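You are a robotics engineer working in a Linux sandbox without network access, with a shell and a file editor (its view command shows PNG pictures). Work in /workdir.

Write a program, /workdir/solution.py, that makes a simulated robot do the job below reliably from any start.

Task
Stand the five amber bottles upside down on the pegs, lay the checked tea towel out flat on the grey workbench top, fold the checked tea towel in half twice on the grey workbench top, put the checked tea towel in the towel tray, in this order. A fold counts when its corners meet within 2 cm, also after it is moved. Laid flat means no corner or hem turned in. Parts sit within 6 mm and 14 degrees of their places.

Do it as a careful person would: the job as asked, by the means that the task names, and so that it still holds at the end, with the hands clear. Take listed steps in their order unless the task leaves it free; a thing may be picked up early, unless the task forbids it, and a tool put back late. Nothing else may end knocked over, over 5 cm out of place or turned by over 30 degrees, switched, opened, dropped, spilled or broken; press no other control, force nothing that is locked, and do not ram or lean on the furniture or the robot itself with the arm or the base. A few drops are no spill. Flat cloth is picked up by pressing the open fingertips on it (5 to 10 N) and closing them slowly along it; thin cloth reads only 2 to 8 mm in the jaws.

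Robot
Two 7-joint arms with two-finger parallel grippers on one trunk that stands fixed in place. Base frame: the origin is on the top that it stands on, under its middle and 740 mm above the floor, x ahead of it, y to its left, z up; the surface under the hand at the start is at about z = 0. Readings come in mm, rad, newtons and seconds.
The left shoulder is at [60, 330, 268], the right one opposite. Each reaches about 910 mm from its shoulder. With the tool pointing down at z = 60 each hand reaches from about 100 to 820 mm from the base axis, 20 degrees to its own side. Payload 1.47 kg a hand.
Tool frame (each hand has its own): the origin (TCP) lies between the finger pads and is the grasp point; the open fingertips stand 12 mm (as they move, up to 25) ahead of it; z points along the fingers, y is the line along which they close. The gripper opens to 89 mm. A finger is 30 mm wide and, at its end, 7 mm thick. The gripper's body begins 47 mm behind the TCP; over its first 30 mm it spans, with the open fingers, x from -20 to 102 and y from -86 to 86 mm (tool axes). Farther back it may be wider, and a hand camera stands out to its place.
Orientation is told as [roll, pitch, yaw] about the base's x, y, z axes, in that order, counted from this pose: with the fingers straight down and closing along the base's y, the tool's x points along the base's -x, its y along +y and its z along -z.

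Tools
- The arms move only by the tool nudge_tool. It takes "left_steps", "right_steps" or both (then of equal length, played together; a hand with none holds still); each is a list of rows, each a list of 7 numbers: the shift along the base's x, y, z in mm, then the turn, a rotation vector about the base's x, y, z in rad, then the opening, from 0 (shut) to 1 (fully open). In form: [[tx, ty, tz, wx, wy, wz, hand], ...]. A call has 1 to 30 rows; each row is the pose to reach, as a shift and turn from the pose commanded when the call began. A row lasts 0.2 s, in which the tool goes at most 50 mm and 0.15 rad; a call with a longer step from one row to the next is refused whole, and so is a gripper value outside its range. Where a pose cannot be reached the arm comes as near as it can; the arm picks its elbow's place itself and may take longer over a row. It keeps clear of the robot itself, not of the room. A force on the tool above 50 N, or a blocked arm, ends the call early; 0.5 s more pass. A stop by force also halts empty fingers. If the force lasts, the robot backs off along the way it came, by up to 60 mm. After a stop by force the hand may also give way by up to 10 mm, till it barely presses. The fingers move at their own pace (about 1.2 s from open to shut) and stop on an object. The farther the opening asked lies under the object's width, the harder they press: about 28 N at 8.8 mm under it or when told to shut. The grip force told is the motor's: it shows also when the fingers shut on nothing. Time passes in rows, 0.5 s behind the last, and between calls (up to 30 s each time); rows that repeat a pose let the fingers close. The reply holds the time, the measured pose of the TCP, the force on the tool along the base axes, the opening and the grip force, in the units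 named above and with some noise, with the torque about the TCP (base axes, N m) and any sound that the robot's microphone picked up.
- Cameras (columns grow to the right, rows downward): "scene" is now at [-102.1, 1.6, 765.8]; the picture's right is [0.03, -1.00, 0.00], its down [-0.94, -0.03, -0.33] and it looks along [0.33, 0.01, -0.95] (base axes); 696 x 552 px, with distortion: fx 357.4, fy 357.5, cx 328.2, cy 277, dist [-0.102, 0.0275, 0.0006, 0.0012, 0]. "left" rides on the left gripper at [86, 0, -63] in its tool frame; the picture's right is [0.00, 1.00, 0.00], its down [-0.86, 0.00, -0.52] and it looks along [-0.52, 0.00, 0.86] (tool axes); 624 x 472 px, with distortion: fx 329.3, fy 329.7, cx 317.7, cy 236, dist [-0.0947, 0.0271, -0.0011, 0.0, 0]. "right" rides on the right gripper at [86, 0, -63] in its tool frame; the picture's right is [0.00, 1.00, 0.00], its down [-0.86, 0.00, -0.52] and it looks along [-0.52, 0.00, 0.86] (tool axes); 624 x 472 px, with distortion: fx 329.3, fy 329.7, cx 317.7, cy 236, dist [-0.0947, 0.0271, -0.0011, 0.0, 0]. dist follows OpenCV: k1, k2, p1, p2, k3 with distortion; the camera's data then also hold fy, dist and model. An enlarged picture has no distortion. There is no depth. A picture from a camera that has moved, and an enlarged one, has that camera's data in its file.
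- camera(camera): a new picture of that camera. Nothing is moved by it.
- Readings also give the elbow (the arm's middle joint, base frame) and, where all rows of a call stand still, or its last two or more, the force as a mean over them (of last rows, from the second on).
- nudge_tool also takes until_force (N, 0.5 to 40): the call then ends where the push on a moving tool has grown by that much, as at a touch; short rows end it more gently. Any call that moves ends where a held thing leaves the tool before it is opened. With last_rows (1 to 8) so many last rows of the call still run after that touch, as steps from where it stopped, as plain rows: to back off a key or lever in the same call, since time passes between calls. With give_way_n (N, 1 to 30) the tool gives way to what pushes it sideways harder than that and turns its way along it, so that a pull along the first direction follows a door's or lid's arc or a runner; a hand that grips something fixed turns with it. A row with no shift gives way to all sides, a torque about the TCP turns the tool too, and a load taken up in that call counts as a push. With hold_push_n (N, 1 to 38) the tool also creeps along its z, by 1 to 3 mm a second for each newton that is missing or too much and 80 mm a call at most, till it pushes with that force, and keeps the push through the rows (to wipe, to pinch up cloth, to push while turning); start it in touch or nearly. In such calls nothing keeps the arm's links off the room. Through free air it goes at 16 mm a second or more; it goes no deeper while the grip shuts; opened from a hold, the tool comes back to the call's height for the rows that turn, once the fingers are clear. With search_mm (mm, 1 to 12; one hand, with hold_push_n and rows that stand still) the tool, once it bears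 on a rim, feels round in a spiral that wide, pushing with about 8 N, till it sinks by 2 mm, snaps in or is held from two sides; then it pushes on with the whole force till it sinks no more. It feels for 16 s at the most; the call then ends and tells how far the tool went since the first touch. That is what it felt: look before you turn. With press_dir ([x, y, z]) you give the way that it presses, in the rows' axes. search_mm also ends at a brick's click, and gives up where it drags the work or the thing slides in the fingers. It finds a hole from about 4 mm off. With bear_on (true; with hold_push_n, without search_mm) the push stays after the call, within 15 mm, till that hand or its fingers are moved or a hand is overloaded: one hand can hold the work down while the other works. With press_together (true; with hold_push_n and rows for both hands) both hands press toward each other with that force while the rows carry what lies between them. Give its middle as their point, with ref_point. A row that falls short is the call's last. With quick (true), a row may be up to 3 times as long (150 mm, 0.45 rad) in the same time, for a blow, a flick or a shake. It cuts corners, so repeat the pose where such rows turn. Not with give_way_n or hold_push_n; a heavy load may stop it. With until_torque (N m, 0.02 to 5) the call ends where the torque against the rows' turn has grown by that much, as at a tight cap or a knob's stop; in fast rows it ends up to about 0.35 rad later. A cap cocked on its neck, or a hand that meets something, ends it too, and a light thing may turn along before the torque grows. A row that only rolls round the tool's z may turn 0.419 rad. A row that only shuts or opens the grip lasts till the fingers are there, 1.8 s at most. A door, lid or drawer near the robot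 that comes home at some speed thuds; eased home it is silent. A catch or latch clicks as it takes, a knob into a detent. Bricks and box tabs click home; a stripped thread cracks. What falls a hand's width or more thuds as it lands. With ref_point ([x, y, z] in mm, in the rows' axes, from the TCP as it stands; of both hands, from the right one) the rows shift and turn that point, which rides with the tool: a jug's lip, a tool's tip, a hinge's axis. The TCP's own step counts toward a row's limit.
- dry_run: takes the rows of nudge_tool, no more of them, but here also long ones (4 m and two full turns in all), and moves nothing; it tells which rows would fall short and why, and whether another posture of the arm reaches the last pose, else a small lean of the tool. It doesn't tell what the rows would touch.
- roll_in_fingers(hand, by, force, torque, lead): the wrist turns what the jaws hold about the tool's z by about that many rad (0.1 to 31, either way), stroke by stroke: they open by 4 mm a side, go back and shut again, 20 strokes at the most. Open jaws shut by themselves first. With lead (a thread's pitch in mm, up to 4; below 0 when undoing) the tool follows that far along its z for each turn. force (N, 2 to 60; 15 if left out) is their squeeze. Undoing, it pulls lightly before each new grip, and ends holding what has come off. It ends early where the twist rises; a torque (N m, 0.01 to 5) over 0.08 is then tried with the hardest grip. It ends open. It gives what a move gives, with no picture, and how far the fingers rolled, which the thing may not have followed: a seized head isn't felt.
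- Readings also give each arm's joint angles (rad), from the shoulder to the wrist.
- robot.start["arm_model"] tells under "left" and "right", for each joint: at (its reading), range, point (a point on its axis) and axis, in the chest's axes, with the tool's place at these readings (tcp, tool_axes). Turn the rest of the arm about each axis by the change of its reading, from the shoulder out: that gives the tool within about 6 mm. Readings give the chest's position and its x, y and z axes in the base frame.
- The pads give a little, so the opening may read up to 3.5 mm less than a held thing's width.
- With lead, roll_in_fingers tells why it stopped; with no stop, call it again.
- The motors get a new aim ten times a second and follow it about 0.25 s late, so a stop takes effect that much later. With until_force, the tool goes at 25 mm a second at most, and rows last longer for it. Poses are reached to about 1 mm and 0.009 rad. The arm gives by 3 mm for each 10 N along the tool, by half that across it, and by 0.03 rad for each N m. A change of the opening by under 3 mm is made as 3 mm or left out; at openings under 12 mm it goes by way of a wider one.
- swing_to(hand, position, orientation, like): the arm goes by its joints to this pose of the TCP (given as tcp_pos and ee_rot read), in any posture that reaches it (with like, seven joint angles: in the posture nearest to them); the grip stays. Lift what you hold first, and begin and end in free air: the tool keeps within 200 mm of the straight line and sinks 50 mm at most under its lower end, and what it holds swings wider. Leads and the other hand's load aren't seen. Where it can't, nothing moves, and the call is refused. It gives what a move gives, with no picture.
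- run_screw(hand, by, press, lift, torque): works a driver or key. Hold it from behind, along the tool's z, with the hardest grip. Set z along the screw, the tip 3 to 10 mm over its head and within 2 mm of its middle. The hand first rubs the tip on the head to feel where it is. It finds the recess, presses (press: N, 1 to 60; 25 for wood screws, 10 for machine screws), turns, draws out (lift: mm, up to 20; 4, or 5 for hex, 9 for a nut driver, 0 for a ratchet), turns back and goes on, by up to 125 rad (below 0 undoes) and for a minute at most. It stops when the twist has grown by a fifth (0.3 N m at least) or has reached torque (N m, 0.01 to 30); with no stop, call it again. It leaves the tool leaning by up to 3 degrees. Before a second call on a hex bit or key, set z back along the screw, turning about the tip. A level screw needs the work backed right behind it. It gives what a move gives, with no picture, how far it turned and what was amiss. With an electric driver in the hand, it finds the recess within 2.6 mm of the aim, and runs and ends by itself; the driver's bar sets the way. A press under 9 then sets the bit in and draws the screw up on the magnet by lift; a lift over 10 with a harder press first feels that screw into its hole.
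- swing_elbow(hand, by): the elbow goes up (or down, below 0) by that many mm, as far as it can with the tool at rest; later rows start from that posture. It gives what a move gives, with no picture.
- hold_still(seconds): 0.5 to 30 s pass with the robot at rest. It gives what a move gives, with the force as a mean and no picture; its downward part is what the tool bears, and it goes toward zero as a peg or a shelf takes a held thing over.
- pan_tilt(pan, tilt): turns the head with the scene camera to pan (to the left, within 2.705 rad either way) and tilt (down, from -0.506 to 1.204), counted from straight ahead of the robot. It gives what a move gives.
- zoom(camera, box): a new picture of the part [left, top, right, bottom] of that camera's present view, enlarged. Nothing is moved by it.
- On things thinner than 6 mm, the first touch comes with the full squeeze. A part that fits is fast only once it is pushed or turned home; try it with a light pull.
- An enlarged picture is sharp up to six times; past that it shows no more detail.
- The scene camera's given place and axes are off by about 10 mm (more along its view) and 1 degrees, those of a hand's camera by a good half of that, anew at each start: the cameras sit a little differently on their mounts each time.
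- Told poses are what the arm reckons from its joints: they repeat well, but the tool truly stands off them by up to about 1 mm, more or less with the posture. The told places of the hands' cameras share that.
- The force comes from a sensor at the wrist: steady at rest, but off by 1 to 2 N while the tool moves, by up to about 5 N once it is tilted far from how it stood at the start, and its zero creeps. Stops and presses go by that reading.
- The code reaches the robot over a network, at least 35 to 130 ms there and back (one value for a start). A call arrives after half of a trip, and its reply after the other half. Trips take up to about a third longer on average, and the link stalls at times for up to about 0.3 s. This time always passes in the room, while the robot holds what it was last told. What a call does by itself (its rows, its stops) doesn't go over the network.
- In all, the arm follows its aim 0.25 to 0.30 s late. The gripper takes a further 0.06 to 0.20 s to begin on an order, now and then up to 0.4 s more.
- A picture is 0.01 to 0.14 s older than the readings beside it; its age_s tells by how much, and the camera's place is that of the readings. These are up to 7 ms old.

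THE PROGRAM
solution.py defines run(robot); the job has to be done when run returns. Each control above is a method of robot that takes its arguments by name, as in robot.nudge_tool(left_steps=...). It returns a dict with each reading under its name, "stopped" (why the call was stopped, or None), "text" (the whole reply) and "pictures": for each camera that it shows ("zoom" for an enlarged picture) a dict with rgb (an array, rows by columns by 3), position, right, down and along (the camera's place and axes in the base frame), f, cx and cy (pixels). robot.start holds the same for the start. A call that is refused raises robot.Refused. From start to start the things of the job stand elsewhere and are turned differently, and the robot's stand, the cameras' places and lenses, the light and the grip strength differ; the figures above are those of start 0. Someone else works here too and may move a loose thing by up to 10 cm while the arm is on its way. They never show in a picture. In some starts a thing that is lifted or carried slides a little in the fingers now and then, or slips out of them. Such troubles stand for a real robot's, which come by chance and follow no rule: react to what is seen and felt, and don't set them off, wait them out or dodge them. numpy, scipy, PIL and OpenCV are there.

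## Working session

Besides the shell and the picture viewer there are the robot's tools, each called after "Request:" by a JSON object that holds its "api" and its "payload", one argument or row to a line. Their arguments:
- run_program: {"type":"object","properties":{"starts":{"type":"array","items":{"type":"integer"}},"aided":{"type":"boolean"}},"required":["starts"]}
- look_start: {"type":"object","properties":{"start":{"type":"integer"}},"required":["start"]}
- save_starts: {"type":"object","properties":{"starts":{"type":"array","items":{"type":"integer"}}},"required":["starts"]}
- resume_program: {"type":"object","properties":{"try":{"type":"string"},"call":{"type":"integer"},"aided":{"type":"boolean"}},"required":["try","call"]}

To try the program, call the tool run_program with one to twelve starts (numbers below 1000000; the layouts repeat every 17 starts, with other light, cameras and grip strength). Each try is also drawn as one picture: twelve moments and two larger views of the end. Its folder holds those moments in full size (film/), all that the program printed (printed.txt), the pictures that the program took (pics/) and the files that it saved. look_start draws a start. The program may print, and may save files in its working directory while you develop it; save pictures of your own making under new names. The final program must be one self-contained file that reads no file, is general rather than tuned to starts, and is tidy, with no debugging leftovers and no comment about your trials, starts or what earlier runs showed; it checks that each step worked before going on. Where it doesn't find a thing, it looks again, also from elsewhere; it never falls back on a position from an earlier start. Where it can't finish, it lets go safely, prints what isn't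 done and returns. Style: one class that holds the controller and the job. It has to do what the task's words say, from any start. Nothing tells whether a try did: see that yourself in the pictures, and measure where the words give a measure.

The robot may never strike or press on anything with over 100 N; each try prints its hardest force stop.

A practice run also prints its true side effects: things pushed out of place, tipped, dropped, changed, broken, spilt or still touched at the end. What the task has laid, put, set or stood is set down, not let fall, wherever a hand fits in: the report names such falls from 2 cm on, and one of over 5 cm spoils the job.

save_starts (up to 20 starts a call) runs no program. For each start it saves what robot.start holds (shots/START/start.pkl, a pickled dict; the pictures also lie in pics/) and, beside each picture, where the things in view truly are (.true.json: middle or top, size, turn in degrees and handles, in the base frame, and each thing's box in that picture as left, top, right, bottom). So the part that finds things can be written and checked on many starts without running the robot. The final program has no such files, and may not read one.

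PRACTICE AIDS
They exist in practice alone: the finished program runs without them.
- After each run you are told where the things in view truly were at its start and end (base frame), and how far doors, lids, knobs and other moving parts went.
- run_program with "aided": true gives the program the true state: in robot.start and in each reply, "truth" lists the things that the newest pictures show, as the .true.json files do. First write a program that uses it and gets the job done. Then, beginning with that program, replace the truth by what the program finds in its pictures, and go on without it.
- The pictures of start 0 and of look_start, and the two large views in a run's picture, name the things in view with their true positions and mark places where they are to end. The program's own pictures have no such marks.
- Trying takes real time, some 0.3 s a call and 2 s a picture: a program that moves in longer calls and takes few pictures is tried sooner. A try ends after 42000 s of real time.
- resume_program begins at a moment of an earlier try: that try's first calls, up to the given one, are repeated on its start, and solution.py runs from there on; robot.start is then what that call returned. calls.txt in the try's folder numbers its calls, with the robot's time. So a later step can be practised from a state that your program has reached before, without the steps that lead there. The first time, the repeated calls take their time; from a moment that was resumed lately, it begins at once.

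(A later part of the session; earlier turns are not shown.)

```bash
cd /workdir && cat src/f_cloth.py src/g_job.py src/z_dev.py src/y_oracle.py src/x4.py src/x5.py
```

```text
    # ------------------------------------------------------------ handling cloth

    def abreast(self, middle, span, yaws, angle=0.0, tucks=0.0):
        """Poses for both hands on either side of a place, on a line along y turned by angle."""
        across = np.r_[toward(angle + PI / 2), 0] * span / 2
        return {hand: self.over(hand, middle + SIDE[hand] * across, yaw + angle, tuck=tuck)
                for hand, yaw, tuck in zip(HANDS, yaws, np.broadcast_to(tucks, 2))}

    def together(self, poses, step=25, rest=0):
        self.go(step, rest, **{hand: [pose[hand] for pose in poses] for hand in HANDS})

    def holds(self, *hands):
        return all(1.0 < self.gap(hand) < 20 and self.width[hand] == 0 for hand in hands)

    def pinch(self, **grasps):
        """Presses the open fingertips on the cloth at (place, yaw, opening) and closes them along it."""
        self.go(rest=1, **{hand: [self.over(hand, [*place, 160], yaw, width), (np.r_[place, finger_lead(width) + 22], tool_axes(yaw), None)]
                           for hand, (place, yaw, width) in grasps.items()})
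        self.attempt(9, options=dict(until_force=5), **{hand: [(np.r_[place, finger_lead(width) + 4], None, None)]
                                                        for hand, (place, yaw, width) in grasps.items()})
        shares = [1, 1, 1, 1, 2 / 3, 1 / 3, 0, 0]
        self.rows(dict(hold_push_n=7), **{hand: [[0] * 6 + [share * grasp[2]] for share in shares] for hand, grasp in grasps.items()})
        return self.holds(*grasps)

    def pinch_corner(self, hand, find):
        """Makes the best pinch that find offers and lifts it a little; looks and tries again where it slips."""
        tried = []
        for _ in range(3):
            choices = find(hand, tried)
            if not choices:
                return False
            _, place, yaw, width = min(choices, key=lambda choice: choice[0] + sum(norm(choice[1] - old) < 15 for old in tried))
            self.log("pinch", hand, place, yaw, width)  # DEV
            tried.append(place)
            self.attempt(**{hand: [self.raised(hand, max(0, 160 - self.place(hand)[2]))]})
            if not self.holds(OTHER[hand]):
                self.swing(hand, self.over(hand, [*place, 220], yaw))
            if self.pinch(**{hand: (place, yaw, width)}) and self.attempt(25, **{hand: [self.raised(hand, 50)]}) and self.holds(hand):
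                return True
            self.let_go([hand], 60)
            self.park([hand])
        return False

    def let_go(self, hands, width):
        self.rows(**{hand: [[0, 0, up, 0, 0, 0, width] for up in (0, 0, 10, 35, 75)] for hand in hands})

    def put_down(self):
        """Draws whatever the hands still hold of the towel onto the lane and lets go of it there."""
        hands = [hand for hand in HANDS if self.holds(hand)]
        for hand in HANDS:
            if hand not in hands:
                self.let_go([hand], 50)
                self.park([hand])
        if hands:
            middle = np.mean([self.place(hand) for hand in hands], 0)
            way = [[*middle[:2], max(middle[2], 220)], [430, self.lane, 260], [300, self.lane, 70]]
            self.attempt(30, **{hand: [(self.place(hand) + place - middle, None, None) for place in way] for hand in hands})
            self.let_go(hands, 50)

    def stretch(self, most):
        """Draws the hands apart till the cloth between them is taut; returns their distance."""
        across = self.place("left") - self.place("right")
        shifts = 6 * np.arange(1, np.clip((most - norm(across)) / 12 + 1, 2, 30))
        self.rows(dict(until_force=3), **{hand: [[*(SIDE[hand] * shift * unit(across)), 0, 0, 0, 0] for shift in shifts] for hand in HANDS})
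        if not self.holds(*HANDS):
            raise RuntimeError("the towel slipped out")
        return norm(self.place("left") - self.place("right"))

    def hem_poses(self, places, tilts, width, angle=0.0, under=0):
        """Both hands closing along x with their fingertips at these places, tilted back toward the robot.

        With under = 1 the places are those of the outer fingers' tips."""
        poses = {}
        for hand, tilt in zip(places, np.broadcast_to(tilts, 2)):
            yaw, splay = self.stance[hand]
            frame = turn(UP * angle) @ turn([0, tilt, 0])
            axes = frame @ turn([-SIDE[hand] * splay, 0, 0]) @ tool_axes(yaw)
            back = finger_lead(width) * axes[:, 2] - 15 * np.sin(splay) * frame[:, 2] + under * width / 2 * frame[:, 0]
            poses[hand] = (places[hand] - back, axes, width)
        return poses

    def hem_way(self, way, width=0, under=0):
        """Poses along a way of (x or both hands' x, z, tilt), each hand at its own y."""
        return [self.hem_poses({hand: np.array([own, self.sides[hand], z]) for hand, own in zip(HANDS, np.broadcast_to(x, 2))}, tilt, width, 0.0, under)
                for x, z, tilt in way]

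    def slide(self, places, shifts):
        """Presses the fingertips on the cloth at these places and moves it by the shifts."""
        self.together([self.hem_poses({hand: np.r_[places[hand], z] for hand in HANDS}, 0, 16) for z in (90, 8)], 35, 1)
        count = int(max(norm(shift) for shift in shifts.values()) / 8) + 2
        shares = np.r_[np.zeros(4), np.linspace(0, 1, min(count, 24))[1:], 1]
        self.rows(dict(hold_push_n=5, press_dir=[0, 0, -1]),
                  **{hand: [[*(share * shifts[hand]), 0, 0, 0, 0, 16] for share in shares] for hand in HANDS})
        self.together([{hand: self.raised(hand, 110) for hand in HANDS}], 30)

    def push_out(self, towel, stance, overhang, span, offset=0.0):
        """Slides the towel till its far edge overhangs the bench, ready for hands so far apart about an offset from
        that edge's middle; returns the towel's corners as they lie then."""
        self.stance = stance
        for hand in HANDS:
            self.swing(hand, self.hem_poses({hand: np.array([self.edge - 30, self.lane + SIDE[hand] * 190, 210])}, 0, 16)[hand])
        for last in (False, False, True):
            corners = fit_sheet(towel)[0]
            middle = corners[1:3, 1].mean()
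            self.sides = {hand: middle + offset + SIDE[hand] * span / 2 for hand in HANDS}
            hems = {hand: rim(towel, y, 1) for hand, y in self.sides.items()}
            aside = np.clip(middle, self.lane - 12, self.lane + 12) - middle
            self.log("push", np.array(list(hems.values())) - self.edge, aside)  # DEV
            if last or abs(aside) < 10 and all(abs(self.edge + overhang - x) < 5 for x in hems.values()):
                return corners
            inside = np.clip(list(self.sides.values()), self.bounds[0] + 20, self.bounds[1] - 24)
            self.slide({hand: np.array([min(hems[hand], self.edge) - 55, y]) for hand, y in zip(HANDS, inside)},
                       {hand: np.array([self.edge + overhang - hems[hand], aside]) for hand in HANDS})
            towel = self.watch_towel()

    def take_hem(self):
        """Scoops up the edge of the cloth that overhangs the bench and grips it by its faces."""
        edge = self.edge
        self.together(self.hem_way([(edge + 22, 120, 0.3), (edge + 38, 30, 0.6)], 80, 1), 35, 1)
        self.peek("above")  # DEV
        self.together(self.hem_way([(edge + x, z, 0.6) for x, z in ((38, -26), (8, -25), (4, -9), (0, 5))], 80, 1), 15, 1)
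        self.together([self.hem_way([(edge, 5, 0.6)], width, 1)[0] for width in (64, 48, 36, 24, 12, 0, 0)], 15, 1)
        if not self.holds(*HANDS):
            self.drop_hem([20, 0, 30])
            raise RuntimeError("the towel's edge was missed")
        self.together(self.hem_way([(edge - 6, 30, 0.5)]), 15)
        before = {hand: self.place(hand)[1] for hand in HANDS}
        self.rows(dict(until_force=2), **{hand: [[0, SIDE[hand] * shift, 0, 0, 0, 0, 0] for shift in (2, 4, 6)] for hand in HANDS})
        self.sides = {hand: self.sides[hand] + self.place(hand)[1] - before[hand] - SIDE[hand] for hand in HANDS}
        self.peek("gripped")  # DEV

    def shift_sides(self, shift):
        self.sides = {hand: y + shift for hand, y in self.sides.items()}

    def drop_hem(self, away=None):
        """Opens the jaws a little and draws the fingers off the cloth, by default along themselves."""
        ways = {hand: -45 * self.pose(hand)[1][:, 2] if away is None else np.array(away) for hand in HANDS}
        steps = ((0, 0), (0, 0), (0, 0), (0.3, 0), (0.6, 0), (1, 0), (1, 35), (1, 70))
        self.rows(**{hand: [[*(share * way + up * UP), 0, 0, 0, 22] for share, up in steps] for hand, way in ways.items()})

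    # ------------------------------------------------------------ spreading the towel

    def take_trailing(self, hand):
        """The other hand trails the towel over the lane, and this one takes the corner that is dragged last."""
        holder, side = OTHER[hand], SIDE[hand]
        self.park([hand])
        for lower in (0, 0, 130, 240):
            way = [self.over(holder, [x, self.lane + side * y, z], -0.9 * side)
                   for x, y, z in ((235, 110, 560 - lower), (280, 80, 505 - lower), (575, -150, 280 - 0.8 * lower))]
            self.go(rest=5, **{holder: [self.raised(holder, max(0, 220 - self.place(holder)[2])), way[0]]})
            self.go(35, **{holder: way[1:]})
            if self.pinch_corner(hand, self.trailing_corner):
                return
        raise RuntimeError("no trailing corner was caught")

    def stretch_diagonal(self):
        """Lifts the towel by both hands and draws it taut; returns their distance."""
        span = np.clip(norm(self.place("left") - self.place("right")), 230, 380)
        self.together([{hand: self.raised(hand, 50) for hand in HANDS}, self.abreast([400, self.lane + 30, 380], span, (0.4, -0.4))], 40)
        return self.stretch(560)

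    def lay_diagonal(self, span):
        """Lays down the two flaps that hang from the diagonal; returns the hand beside the better one, or None."""
        poses = [self.abreast([x, self.lane + 38, z], span - 22, (0.4, -0.4)) for x, z in ((205, 315), (265, 270), (345, 210), (505, 95))]
        self.together(poses[:1], 35, 4)
        self.together(poses[1:], 35)
        towel = self.watch_towel(290)
        doubts = {hand: min([tip[0] for tip in flap_tips(towel, self.fingertips(hand)[:2])], default=9) for hand in HANDS}
        self.log("lay", np.array(list(doubts.values())))  # DEV
        return min(doubts, key=doubts.get) if min(doubts.values()) < 3.2 else None

    def take_flap(self, hand):
        """The other hand leans aside, and this one takes the corner of the flap next to it."""
        holder = OTHER[hand]
        self.let_go([hand], 54)
        axes = tool_axes(0.6 * SIDE[holder], 0.5 * toward(PI + 0.6 * SIDE[holder]))
        self.go(25, **{holder: [(self.fingertips(holder) - 12 * UP - 25 * axes[:, 2], axes, None)], hand: [self.raised(hand, 60)]})
        return self.pinch_corner(hand, self.flap_corner) and self.holds(holder)

    def take_short_side(self, towel):
        """Takes trailing corners, hand after hand, till two opposite ones are held, and then the one next to either."""
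        holder = "right" if towel["outline"][:, 1].mean() < self.lane + 200 else "left"
        if not self.pinch_corner(holder, self.loose_corner):
            raise RuntimeError("the towel could not be picked up")
        for _ in range(7):
            self.take_trailing(OTHER[holder])
            span = self.stretch_diagonal()
            self.log("diagonal", span)  # DEV
            better = span > 0.8 * TOWEL_LENGTH and self.lay_diagonal(span)
            if not better:
                self.let_go([holder], 54)
            elif self.take_flap(OTHER[better]):
                return
            holder = better or OTHER[holder]
        raise RuntimeError("the corners of a short side were not caught")

    def spread(self, towel):
        """Hangs the towel from the corners of a short side and draws it in over the bench's far edge."""
        self.take_short_side(towel)
        yaws = (0.25, -0.25)
        self.together([{hand: self.raised(hand, 110) for hand in HANDS}, self.abreast([540, self.lane, 440], 176, yaws)], 35)
        span = max(176, self.stretch(300) - 8)
        self.log("short", span)  # DEV
        end = min(self.lane, max(185 - span / 2, self.bounds[0] + 15 + span / 2))
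        way = ((570, self.lane, 330, 0), (400, self.lane, 170, 0.2), (300, self.lane, 125, 0.3), (200, end, 85, 0.2), (150, end, 50, 0.1))
        self.together([self.abreast(place, span, yaws, tucks=tuck) for *place, tuck in way], 30)
        self.let_go(HANDS, 60)
        self.together([self.abreast([330, self.lane, 230], 300, (0.6, -0.6))], 45)

    def spread_again(self, towel):
        """Takes the towel by the faces of its far hem and draws it in once more, which leaves no corner creased."""
        self.push_out(towel, WIDE, 15, TOWEL_WIDTH - 52)
        self.take_hem()
        self.shift_sides(self.lane - np.mean(list(self.sides.values())))
        self.together(self.hem_way([(480, 200, 0.1), (470, 400, -0.25), (545, 445, -0.45), (590, 420, -0.5)]), 35, 4)
        self.peek("hang")  # DEV
        end = self.edge - TOWEL_LENGTH + 14
        self.together(self.hem_way([(590, 330, -0.4), (400, 160, 0.1), (300, 105, 0.3), (200, 66, 0.55), (end, 34, 0.7)]), 30, 1)
        self.peek("drawn")  # DEV
        self.drop_hem([-8, 0, 40])
        self.together([self.abreast([330, self.lane, 230], 300, (PI / 2, -PI / 2))], 45)

    # ------------------------------------------------------------ folding and stowing it

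    def fold_way(self):
        """Along y, from the free ends to the crease of the first fold; it suits the arms' reach."""
        return -1 if self.lane > 0 else 1

    def fold_across(self, towel):
        """Lifts the spread towel by the middles of its long sides, turns it a quarter and lays it down doubled."""
        corners = fit_sheet(towel)[0]
        sides = np.array([corners[2:].mean(0), corners[:2].mean(0)])
        angle, span = heading(sides[0] - sides[1]) - PI / 2, norm(sides[0] - sides[1]) - 44
        middle = sides.mean(0) + self.bias * toward(angle)
        way, yaws, hang = self.fold_way(), (PI / 2, -PI / 2), TOWEL_LENGTH / 2 + 24
        for hand, yaw in zip(HANDS, yaws):
            self.swing(hand, self.over(hand, [400, self.lane + SIDE[hand] * 170, 260], yaw))
        if not self.pinch(**{hand: (pose[0][:2], angle + yaw, 46) for yaw, (hand, pose) in zip(yaws, self.abreast([*middle, 0], span, yaws, angle).items())}):
            self.let_go(HANDS, 50)
            raise RuntimeError("the towel's sides were missed")

        def turned(share, y, z):
            return self.abreast([self.edge - 14 - TOWEL_WIDTH / 2, self.lane + way * y, z], span, yaws, -way * share * PI / 2,
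                                share * np.array([0.05, 0.12])[::-way])
        self.together([self.abreast([*middle, 150], span, yaws, angle), turned(0, 0, hang)], 30)
        self.together([turned(share, -125 * share ** 2, hang) for share in (0.25, 0.5, 0.75, 1)], 40, 2)
        self.peek("turned")  # DEV
        self.together([turned(1, y, z) for y, z in ((-35, hang - 53), (30, 125), (103, 36))], 32)
        self.let_go(HANDS, 56)
        far, near = HANDS[::way]
        self.go(**{far: [self.raised(far, 60), self.over(far, [500, self.lane + way * 170, 270], way * PI / 2)],
                   near: [self.raised(near, 60), self.over(near, [330, self.lane - way * 140, 250], -way * PI / 2)]})

    def fold_along(self, towel):
        """Takes the doubled towel by its far side and turns that over onto the near side."""
        corners = self.push_out(towel, NARROW, 16, 162, 3 * self.fold_way())
        free = (1 - self.fold_way()) // 2
        hand = HANDS[1 - free]
        inset = corners[1 + free, 1] - self.sides[hand]
        self.take_hem()

        def aim():
            """Lines the hands up with the near side as it lies now; returns the x at which they end."""
            lower = self.watch_towel()
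            near = np.array([rim(lower, self.sides[hand], -1) for hand in HANDS])
            rise = lower["outline"][np.abs(lower["outline"][:, 0] - near[1 - free] - 25) < 10, 1]
            self.log("aim", near, (rise.max() if free else rise.min()) - inset - self.sides[hand])  # DEV
            self.shift_sides(np.clip((rise.max() if free else rise.min()) - inset - self.sides[hand], -25, 25))
            return near + 17
        self.together(self.hem_way([(self.edge + 2, 100, 0.3), (self.edge + 22, 140, 0.1)]), 20, 1)
        x = aim()
        self.together(self.hem_way([(x + 120, 138, -0.05), (x + 55, 88, -0.15), (x + 12, 32, -0.25), (x, 16, -0.25)]), 18, 1)
        self.peek("over")  # DEV
        self.drop_hem()

    def stow(self, towel):
        """Takes the folded towel by its spine and lays it down in the tray."""
        self.find_tray()
        middle = self.push_out(towel, NARROW, 20, 162, 3 * self.fold_way())[:, 1].mean()
        self.take_hem()
        self.together(self.hem_way([(self.edge - 28, 90, 0.4), (self.edge - 73, 185, 0.2)]), 25)

        def over_tray(along, z):
            centre, angle = self.tray[:2], self.tray[2]
            places = {hand: np.r_[centre + along * toward(angle) + (self.sides[hand] - middle) * toward(angle + PI / 2), z] for hand in HANDS}
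            return self.hem_poses(places, (np.interp(places["left"][0], [210, 300, 380], [0.65, 0.4, 0.3]), 0.15), 0, angle)
        self.together([over_tray(-75, 185)], 30, 3)
        self.peek("hang3")  # DEV
        self.together([over_tray(*step) for step in ((-75, 140), (-40, 108), (60, 35), (90, 20))], 18, 1)
        self.peek("down")  # DEV
        self.drop_hem()
        self.go(right=[self.over("right", [430, self.tray[1] - 220, 250], -PI / 2)], left=[self.over("left", [420, self.tray[1] + 180, 250], -PI / 2)])

    # ------------------------------------------------------------ the job

    def towel_state(self, towel, highest):
        """How far the towel has come, judged by its outline, but no further than highest."""
        corners, missing = fit_sheet(towel)
        right, far, left, near = side_lengths(corners)
        long, short = np.array([right, left]), np.array([far, near])
        square = abs(heading(corners[1] + corners[2] - corners[0] - corners[3]))
        halved = np.all(np.abs(short - TOWEL_LENGTH / 2) < 14)
        quartered = halved and np.all(np.abs(long - TOWEL_WIDTH / 2) < 14)
        in_tray = np.all(np.abs((corners - self.tray[:2]) @ np.c_[toward(self.tray[2]), toward(self.tray[2] + PI / 2)]) < TRAY_SIZE / 2 + 3)
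        in_lane = square < 0.3 and self.bounds[0] - 70 < corners[:, 1].min() and corners[:, 1].max() < self.bounds[1] + 70
        self.log("state", highest, corners.round().astype(int).tolist(), side_lengths(corners).round(1), missing.round(1))  # DEV
        tests = {STOWED: quartered and in_tray,
                 QUARTERED: quartered and in_lane,
                 HALVED: halved and in_lane and np.all(np.abs(long - TOWEL_WIDTH) < 16),
                 FLAT: in_lane and long.min() > 0.965 * TOWEL_LENGTH and short.min() > 0.96 * TOWEL_WIDTH and missing.max() < 10,
                 ROUGH: in_lane and long.min() > 0.7 * TOWEL_LENGTH and far > 0.88 * TOWEL_WIDTH and missing[1:3].max() < 25,
                 CRUMPLED: True}
        return max(state for state, passed in tests.items() if passed and state <= highest)

    def handle_towel(self):
        """Looks at the towel and takes the next step from the state that it is in, till it lies folded in the tray."""
        steps = (self.spread, self.spread_again, self.fold_across, self.fold_along, self.stow)
        towel, state = self.find_towel(), CRUMPLED
        for _ in range(self.patience):
            try:
                steps[state](towel)
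            except self.troubles as trouble:
                print("trying again, as", trouble)
                self.log("TROUBLE", str(trouble)[:150])  # DEV
                self.put_down()
            self.park()
            towel = self.find_towel(self.tray[1], 7.0) if state == QUARTERED and self.find_tray() else self.find_towel()
            state = self.towel_state(towel, state + 1)
            self.log("STATE", state)  # DEV
            if state == STOWED:
                return
        raise RuntimeError("the towel is not folded and in the tray")

    def tidy_up(self):
        """Takes the hands clear, and slides the tray back if it had to make way."""
        self.park()
        if norm(self.tray_shift * [1, 1, 150]) > 25 and self.find_tray():
            self.move_tray(self.tray - self.tray_shift)

    def work(self):
        """Takes the job's steps in their order; where one can't be finished, it says what isn't done."""
        undone = ["standing the bottles on the pegs", "spreading, folding and stowing the towel", "tidying up"]
        try:
            self.calibrate_head() or self.calibrate_head()
            self.stand_bottles()
            undone.pop(0)
            self.survey_bench()
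            self.handle_towel()
            undone.pop(0)
        except self.troubles as trouble:
            print("stopped, as", trouble)
            self.log("STOPPED", str(trouble)[:150])  # DEV
        try:
            self.tidy_up()
            undone.pop()
        except self.troubles as trouble:
            print("stopped, as", trouble)
        print("not done: " + "; ".join(undone) if undone else "done")


# ======== development harness
import pickle, time, traceback
LOG, TAGS, BEGAN, MINUTES = [], [], time.time(), 135
np.set_printoptions(suppress=True, precision=3, linewidth=250)
def _log(self, *a):
    LOG.append('   ' + ' '.join(str(np.round(x, 2).tolist() if isinstance(x, (np.ndarray, float, np.floating)) or isinstance(x, list) and x and isinstance(x[0], float) else x) for x in a))
_call = Job.call
def _dev_call(self, name, **kw):
    t = time.time(); self.n = getattr(self, 'n', 0) + 1
    if t - BEGAN > 60 * MINUTES: raise TimeoutError('dev limit')
    r = _call(self, name, **kw)
    hs = [h for h in HANDS if h + '_steps' in kw or kw.get('hand') == h]
    who = [f.name for f in traceback.extract_stack()[:-1] if f.name not in ('go', 'attempt', 'rows', 'look', 'look_from', '<listcomp>', 'swing', 'grip', 'zoom', '<lambda>')][-1]
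    LOG.append('#%d %s %s t=%.1f r%.0f %s %s' % (self.n, who, name[:5], self.now['time'], time.time() - t, (r.get('stopped') or '')[:150],
               ' '.join('%s%s%s F%s w%s q%s' % (h[0], r[h + '_tcp_pos'], r[h + '_ee_rot'], r[h + '_ft_force'], r[h + '_gripper_width'], np.round(r[h + '_joint angles'], 2).tolist()) for h in hs)))
    for key in r:
        if 'sound' in key or 'hear' in key: LOG.append('   SOUND %s' % r[key])
    if r.get('pictures'):
        self.truth = r.get('truth', [])
        for c, p in r['pictures'].items():
            TAGS.append(dict(tag=getattr(self, 'tag', None) or who, n=self.n, cam=kw.get('camera'), truth=self.truth, err=self.camera_error[kw.get('camera')].copy(), pic={k: v for k, v in p.items() if k != 'rgb'},
                             rep={k: v for k, v in self.now.items() if k not in ('pictures', 'text', 'truth')}))
        self.tag = None
    return r
Job.log, Job.call = _log, _dev_call
ARM_MODEL = {'left': {'at': [1.06552, -0.39706, -0.3927, 2.11063, -0.15097, 1.4029, -2.41571], 'range': [[-3.05433, 3.05433], [-2.02458, 2.05949], [-3.05433, 3.05433], [-0.05236, 3.15905], [-3.05433, 3.05433], [-1.65806, 3.10669], [-3.05433, 3.05433]], 'point': [[60.0, 330.0, 0.0], [60.0, 330.0, 0.0], [5.2, 429.1, 270.2], [44.4, 399.7, 289.0], [314.2, 175.7, 307.1], [314.2, 175.7, 307.1], [371.0, 125.3, 210.1]], 'axis': [[0.0, 0.0, -1.0], [0.8751, 0.484, 0.0], [0.1872, -0.3384, -0.9222], [0.6377, 0.756, -0.148], [-0.7372, 0.6546, 0.1676], [0.664, 0.7477, 0.0003], [0.0001, -0.0005, 1.0]], 'slides': [False, False, False, False, False, False, False], 'tcp': [371.0, 125.4, 60.3], 'tool_axes': [[-1.0, 0.0004, 0.0001], [0.0004, 1.0, 0.0005], [-0.0001, 0.0005, -1.0]]}, 'right': {'at': [1.0081, -0.46548, -0.35867, 2.08445, -0.1576, 1.49802, -2.44224], 'range':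 [[-3.05433, 3.05433], [-2.02458, 2.05949], [-3.05433, 3.05433], [-0.05236, 3.15905], [-3.05433, 3.05433], [-1.65806, 3.10669], [-3.05433, 3.05433]], 'point': [[60.0, -330.0, 0.0], [60.0, -330.0, 0.0], [-10.2, -441.2, 261.9], [28.9, -413.9, 283.9], [303.0, -200.6, 335.3], [303.0, -200.6, 335.3], [361.2, -151.7, 238.2]], 'axis': [[0.0, 0.0, 1.0], [-0.8458, 0.5334, 0.0], [-0.2394, -0.3797, 0.8936], [-0.6247, 0.7648, 0.1576], [0.765, 0.6399, -0.073], [-0.6416, 0.7671, 0.001], [-0.0009, 0.0006, -1.0]], 'slides': [False, False, False, False, False, False, False], 'tcp': [361.1, -151.7, 88.4], 'tool_axes': [[-1.0, 0.0029, 0.0009], [0.0029, 1.0, 0.0006], [-0.0009, 0.0006, -1.0]]}}
def run(robot):
    robot.start.setdefault('arm_model', ARM_MODEL)
    job = Job(robot)
    try:
        experiment(job)
    except Exception:
        LOG.append(traceback.format_exc()); print(traceback.format_exc()[-400:])
    finally:
        open('log.txt', 'w').write('\n'.join(LOG) + '\n'); pickle.dump(TAGS, open('tags.pkl', 'wb'))


# ======== truth logging for development
YC = [15, -65, 74, 60, 92, 55, 60, 63, -47, 55, 28, -31, 55, 70, -37, 112, 52]
def thing(job, name, key='centre'):
    for t in getattr(job, 'truth', []):
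        if name in t['name'] and key in t: return t
def _note(self, towel):
    t = thing(self, 'checked')
    if t: c = np.array(t['own_corners']); self.log('T', c.astype(int).tolist(), t.get('lies_open'), 'spread %.1f' % norm(c[:, None] - c[None]).max())
def _peek(self, tag):
    if not self.robot.start.get('truth'): return
    self.tag = tag; self.look('scene')
    t = thing(self, 'checked')
    if t: self.log('P', tag, np.array(t['own_corners']).astype(int).tolist(), *[v for h in HANDS for v in ((self.place(h) + 25 * self.pose(h)[1][:, 2]).round().astype(int).tolist(), self.gap(h))])
Job.note, Job.peek = _note, _peek
def experiment(job):
    """cloth only, rack from the truth"""
    job.calibrate_head()
    t = thing(job, 'rack') or [t for t in job.robot.start['truth'] if 'rack' in t['name']][0]
    job.rack = np.array([*t['centre'][:2], 94, np.radians(t['yaw']), 0, 0]); job.filled = list(range(5))
    job.survey_bench()
    try: job.handle_towel()
    finally: job.tidy_up()
def experiment(job):
    job.bias = (1, 4)[int(job.robot.start['left_tcp_pos'][0]) % 2]; job.log('bias', job.bias)
    job.work()
```

```bash
cd /workdir && cat dev/fl.py dev/ev.sh dev/sq.py dev/p.sh dev/lays.py dev/mk.py dev/sub.py && python3 dev/fl.py 025 6 s 35:235,257,369,395,417 36:275,297,319 39:223,245,382,400,422 42:223,240,266,288,310
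```

```text
"""fl.py run caller nth starts: towel pictures of a caller with outline, corners and truth"""
exec(open('/workdir/dev/tm.py').read().split("if __name__")[0])
import re
def lane(run,k):
    l=[x for x in open(f'/workdir/runs/{run}_start{k}/log.txt') if x.startswith('   bench')][0]; return float(l.split()[1]), float(l.split()[-1])
def truth(t):
    c=[x for x in t['truth'] if 'checked' in x['name'] and 'own_corners' in x]
    return np.array(c[0]['own_corners']) if c else None
def panel(run,k,t,g,sheet=False,x0=100,x1=620,hw=260):
    j=mkjob(k); e,y=lane(run,k); y=int(y); p=plan_view(mk(j,t)); tw=towel_view(p,g,e); im=draw(p,tw,y,sheet,x0,x1,hw); c=truth(t)
    if c is not None:
        for i,q in enumerate(c): cv2.putText(im,str(i),(int(y+hw-1-q[1])-5,int(x1-1-q[0])+5),0,.7,(255,0,255) if q[2]<30 else (0,255,255),2)
    return im
def grey_of(run,k):
    T=shots(run,k); return bench_grey(mk(mkjob(k),[t for t in T if t['tag']=='survey_bench'][0]))
if __name__=='__main__':
    run=sys.argv[1]; ims=[]; names=[]
    for a in sys.argv[4:]:
        k,ns=a.split(':'); k=int(k); T=shots(run,k); g=grey_of(run,k)
        for n in ns.split(','):
            t=[t for t in T if t['n']==int(n)][0]; sh=sys.argv[3]=='s'; ims.append(panel(run,k,t,g,sh,20 if sh else 100)); names.append(f'{k}#{n}')
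    save(ims,int(sys.argv[2]),min(520,1900//int(sys.argv[2])),names=names)
#!/bin/bash
# ev.sh run k : events only
grep "^   \(pinch\|diagonal\|short\|TROUBLE\|STATE\|straighten\|aim\|bench\|SPREAD\|lay\|try\)" /workdir/runs/$1_start$2/log.txt | sed 's/^   //; s/pinch \(.\)[a-z]* .*/p\1/; s/TROUBLE /!/; s/diagonal /D/; s/short /S/; s/STATE /=/; s/\.[0-9]*$//' | cut -c1-${3:-28} | tr '\n' ' '; echo
"""sq.py run k : the order of sights"""
import sys,re
for k in sys.argv[2:]:
    L=open(f'/workdir/runs/{sys.argv[1]}_start{k}/log.txt').read().split('\n'); out=[]; last=None
    for i,l in enumerate(L):
        m=re.match(r'#(\d+) see_towel',l)
        if m: out.append(m.group(1))
        m=re.match(r'   (pinch .|diagonal \d+|short \d+|TROUBLE .{14}|STATE \d)',l)
        if m: out.append(m.group(1).replace('pinch ','p').replace('diagonal ','D').replace('short ','S').replace('TROUBLE ','!').replace('STATE ','='))
    print(k,':',' '.join(out))
#!/bin/bash
# p.sh run k from to [cols]
awk -v a=$3 -v b=$4 '/^#/{n=substr($1,2)+0} n>=a&&n<=b' /workdir/runs/$1_start$2/log.txt | sed 's/ q\[[^]]*\]//g; s/the commanded pose.*far along as[^[]* \([lr]\[\)/\1/; s/the force on the tool changed by as much as was asked;/FORCE/; s/ r[0-9]* / /; s/\([0-9]\)\.\([0-9][0-9]\)[0-9]*/\1.\2/g' | cut -c1-${5:-200}
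"""lays.py run starts: flap tips in each lay, the holders' distance to true corners, and what came of it"""
exec(open('/workdir/dev/fl.py').read().split('\nif __name__')[0])
run=sys.argv[1]
for k in map(int,sys.argv[2:]):
    T=shots(run,k); g=grey_of(run,k); e,y=lane(run,k); L=open(f'/workdir/runs/{run}_start{k}/log.txt').read().split('\n')
    for i,l in enumerate(L):
        if not l.startswith('   lay'): continue
        n=int([x for x in L[:i] if x.startswith('#')][-1].split()[0][1:]); t=[t for t in T if t['n']==n][0]
        D=[x for x in L[:i] if x.startswith('   diagonal')][-1].split()[1]
        nxt=[]
        for x in L[i+1:]:
            if x.startswith('   diagonal'): break
            if x.startswith(('   pinch','   short','   STATE','   TROUBLE')): nxt.append(x.split()[0][0]+x.split()[1][:3])
            if x.startswith('   STATE'): break
        j=mkjob(k); v=mk(j,t); tw=towel_view(plan_view(v),g,e); c=truth(t); out=[]
        for h in HANDS:
            f=j.fingertips(h); tips=flap_tips(tw,f[:2]); b=min(tips,key=lambda t:t[0]) if tips else None
            out.append('%s off%3d %s'%(h[0],norm(c-f).min(),'d%.1f len%3d y%4d'%(b[0],norm(b[1]-f[:2]),b[1][1]-y) if b else '                 '))
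        print(k,n,'D'+D[:3],*out,*nxt)
"""mk.py v|q starts : kinematic dry run of solution.py (x4) with an ideal towel"""
import sys, os, traceback; sys.path.insert(0, '/workdir/dev'); from kin import *; from lay import things
import cv2
g = {}; exec(open('/workdir/solution.py').read(), g); os.chdir('/tmp'); J = g['Job']; globals().update({k: v for k, v in g.items() if k[0] != '_'})
def poly(c):
    c = np.array(c, float); m = np.zeros(PLAN_SIZE[::-1], np.uint8); cv2.fillPoly(m, [(c - PLAN_ORIGIN).round().astype(np.int32)], 1)
    o = np.vstack([np.linspace(a, b, int(norm(a - b)) + 1)[:-1] for a, b in zip(c, np.roll(c, -1, 0))])
    return dict(outline=o, distance=signed_distance(m), red=np.zeros(m.shape, np.float32))
def rect(x0, x1, y0, y1): return poly([[x0, y0], [x1, y0], [x1, y1], [x0, y1]])
def stack(): return [f.name for f in traceback.extract_stack()]
def see(self, middle=None, reach=235, z=1.0):
    s = stack(); y = self.lane; w = self.fold_way(); ph = getattr(self, 'ph', 0); dy = -100 * (self.robot.k % 17 in (1, 8, 11, 14))
    if 'aim' in s: return rect(330, 500, y - 114, y + 114)
    out = 'push_out' in s
    if ph == 0: return poly(np.array([[270, -32], [354, 159], [220, 238], [157, 29]]) + [0, dy])
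    end = min(y, 65)
    if ph == 1: return poly([[110, end - 140], [550 if out else 530, y - 130], [550 if out else 530, y + 175], [110, end + 150]])
    if ph == 2: return rect(80, 535, y - 157, y + 157)
    if ph == 3: return rect(207 + 30 * out, 521 + 30 * out, y - 114, y + 114)
    if ph == 4: return rect(335 + 62 * out, 492 + 62 * out, y - 114, y + 114)
    return rect(self.tray[0] - 78, self.tray[0] + 78, self.tray[1] - 114, self.tray[1] + 114)
J.see_towel = see
def wrapstep(name, ph):
    f = getattr(J, name)
    def h(self, t): self.robot.ph = name; f(self, t); self.ph = ph
    setattr(J, name, h)
for i, n in enumerate(('spread', 'spread_again', 'fold_across', 'fold_along', 'stow')): wrapstep(n, i + 1)
J.loose_corner = lambda self, hand, tried: self.find_towel() and self.pinch_choices(hand, np.array([270., -32 - 100 * (self.robot.k % 17 in (1, 8, 11, 14))]), 1.1, 38, 70, (0, .5, -.5, .9, -.9))
J.trailing_corner = lambda self, hand, tried: self.pinch_choices(hand, np.array([290., self.lane + 70]), heading(self.place(OTHER[hand])[:2] - [290, self.lane + 70]), 26, 54, (0, .4, -.4))
FLAP = os.environ.get('FLAP', 'right')
def fake_tips(towel, holder):
    side = 1 if holder[1] > JOB.lane + 38 else -1
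    if side != SIDE[FLAP]: return []
    tip = np.array([295., JOB.lane + 38 + side * 25])
    return [(1.0, tip, heading(holder - tip) - side * PI / 4)]
g['flap_tips'] = fake_tips
def get(job, n): return [t for t in job.robot.truth if n in t['name']][0]
def find_tray(self):
    if self.tray is None: t = get(self, 'tray'); self.tray = np.array([*t['top'][:2], np.radians(t['yaw'] - 90)])
    return True
J.find_tray = find_tray
_mt = J.move_tray
def mt(self, goal):
    print('   move tray', (self.tray * [1, 1, 57.3]).round(), (goal * [1, 1, 57.3]).round()); self.robot.ph = 'tray'
    old = self.park
    def park(*a): old(*a); self.tray = goal
    self.park = park; _mt(self, goal); del self.park
J.move_tray = mt
g['bench_edge'] = lambda *a: 535.5
_blobs = g['blobs']
def fake_blobs(mask, least):
    if 'survey_bench' not in stack(): return _blobs(mask, least)
    t = get(JOB, 'board') if JOB.robot.k != 1 else dict(centre=np.array([360, -372]), size=[290, 254], yaw=90); a = np.radians(t['yaw'])
    return [np.array([t['centre'][:2] + sx * t['size'][0] / 2 * toward(a) + sy * t['size'][1] / 2 * toward(a + PI / 2) for sx in (-1, 1) for sy in (-1, 1)]) - PLAN_ORIGIN]
g['blobs'] = fake_blobs
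def cal(self):
    global JOB; JOB = self; self.robot.job = self
    for hand in HANDS: self.swing(hand, self.over(hand, [470, SIDE[hand] * 340, 300], PI))
    self.head = self.look('scene')
J.calibrate_head = cal
J.peek = lambda *a: None
J.log = lambda self, *a: a[0] in ('bench', 'TROUBLE', 'straighten', 'pinch', 'too close') and print('  ', *[np.round(x, 2) if not isinstance(x, str) else x for x in a])
_st = J.stretch
def stretch(self, most): return _st(self, min(most, 430) if most > 400 else 240)
J.stretch = stretch
def watch(m):
    job = getattr(m, 'job', None); out = {}
    if job is None or job.rack is None: return out
    for h in HANDS:
        t, R = m.arm[h].fk(m.q[h])[:2]
        balls = hand_balls(m.w[h]); pts = t + balls[:, :3] @ R.T
        c = clearance(t + [0, 0, 0], R, m.w[h], job.rack, job.standing(), False) if t[0] < 480 or t[2] > 60 else 99
        if c < 10: out['CLEAR ' + h] = round(c)
        P = m.arm[h].fk(m.q[h])[2]
        col = min(segment_distance(p[None], P[1] * [1, 1, 0], P[1])[0] - r - 63 for p, r in zip(pts, balls[:, 3]))
        if col < 10: out['BASE ' + h] = round(col)
        if job.tray is not None and m.ph != 'tray':
            q = np.abs((pts[:, :2] - job.tray[:2]) @ np.c_[toward(job.tray[2]), toward(job.tray[2] + PI / 2)]) - TRAY_SIZE / 2
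            d = np.hypot(np.where(q.max(1) > 0, norm(np.maximum(q, 0)), np.maximum(0, -q.max(1) - 4)), np.maximum(0, pts[:, 2] - 25)) - balls[:, 3]
            if d.min() < 5: out['TRAY ' + h] = round(d.min())
    return out
for k in sys.argv[2:]:
    print('==', k); m = Mock(int(k), sys.argv[1] == 'v'); m.k = int(k); m.ph = ''; m.watch = watch; m.truth = m.start['truth'] = things(int(k)); g['LOG'].clear(); g['run'](m); print('calls', m.n, 'time', round(m.t))
def sub(f, *pairs):
    s=open('/workdir/src/'+f).read()
    for a,b in zip(pairs[::2],pairs[1::2]):
        if isinstance(a,tuple):
            i=s.index(a[0]); j=s.index(a[1],i) if a[1] else len(s); s=s[:i]+b+s[j:]
        else:
            assert s.count(a)==1,(f,a,s.count(a)); s=s.replace(a,b)
    open('/workdir/src/'+f,'w').write(s)
```

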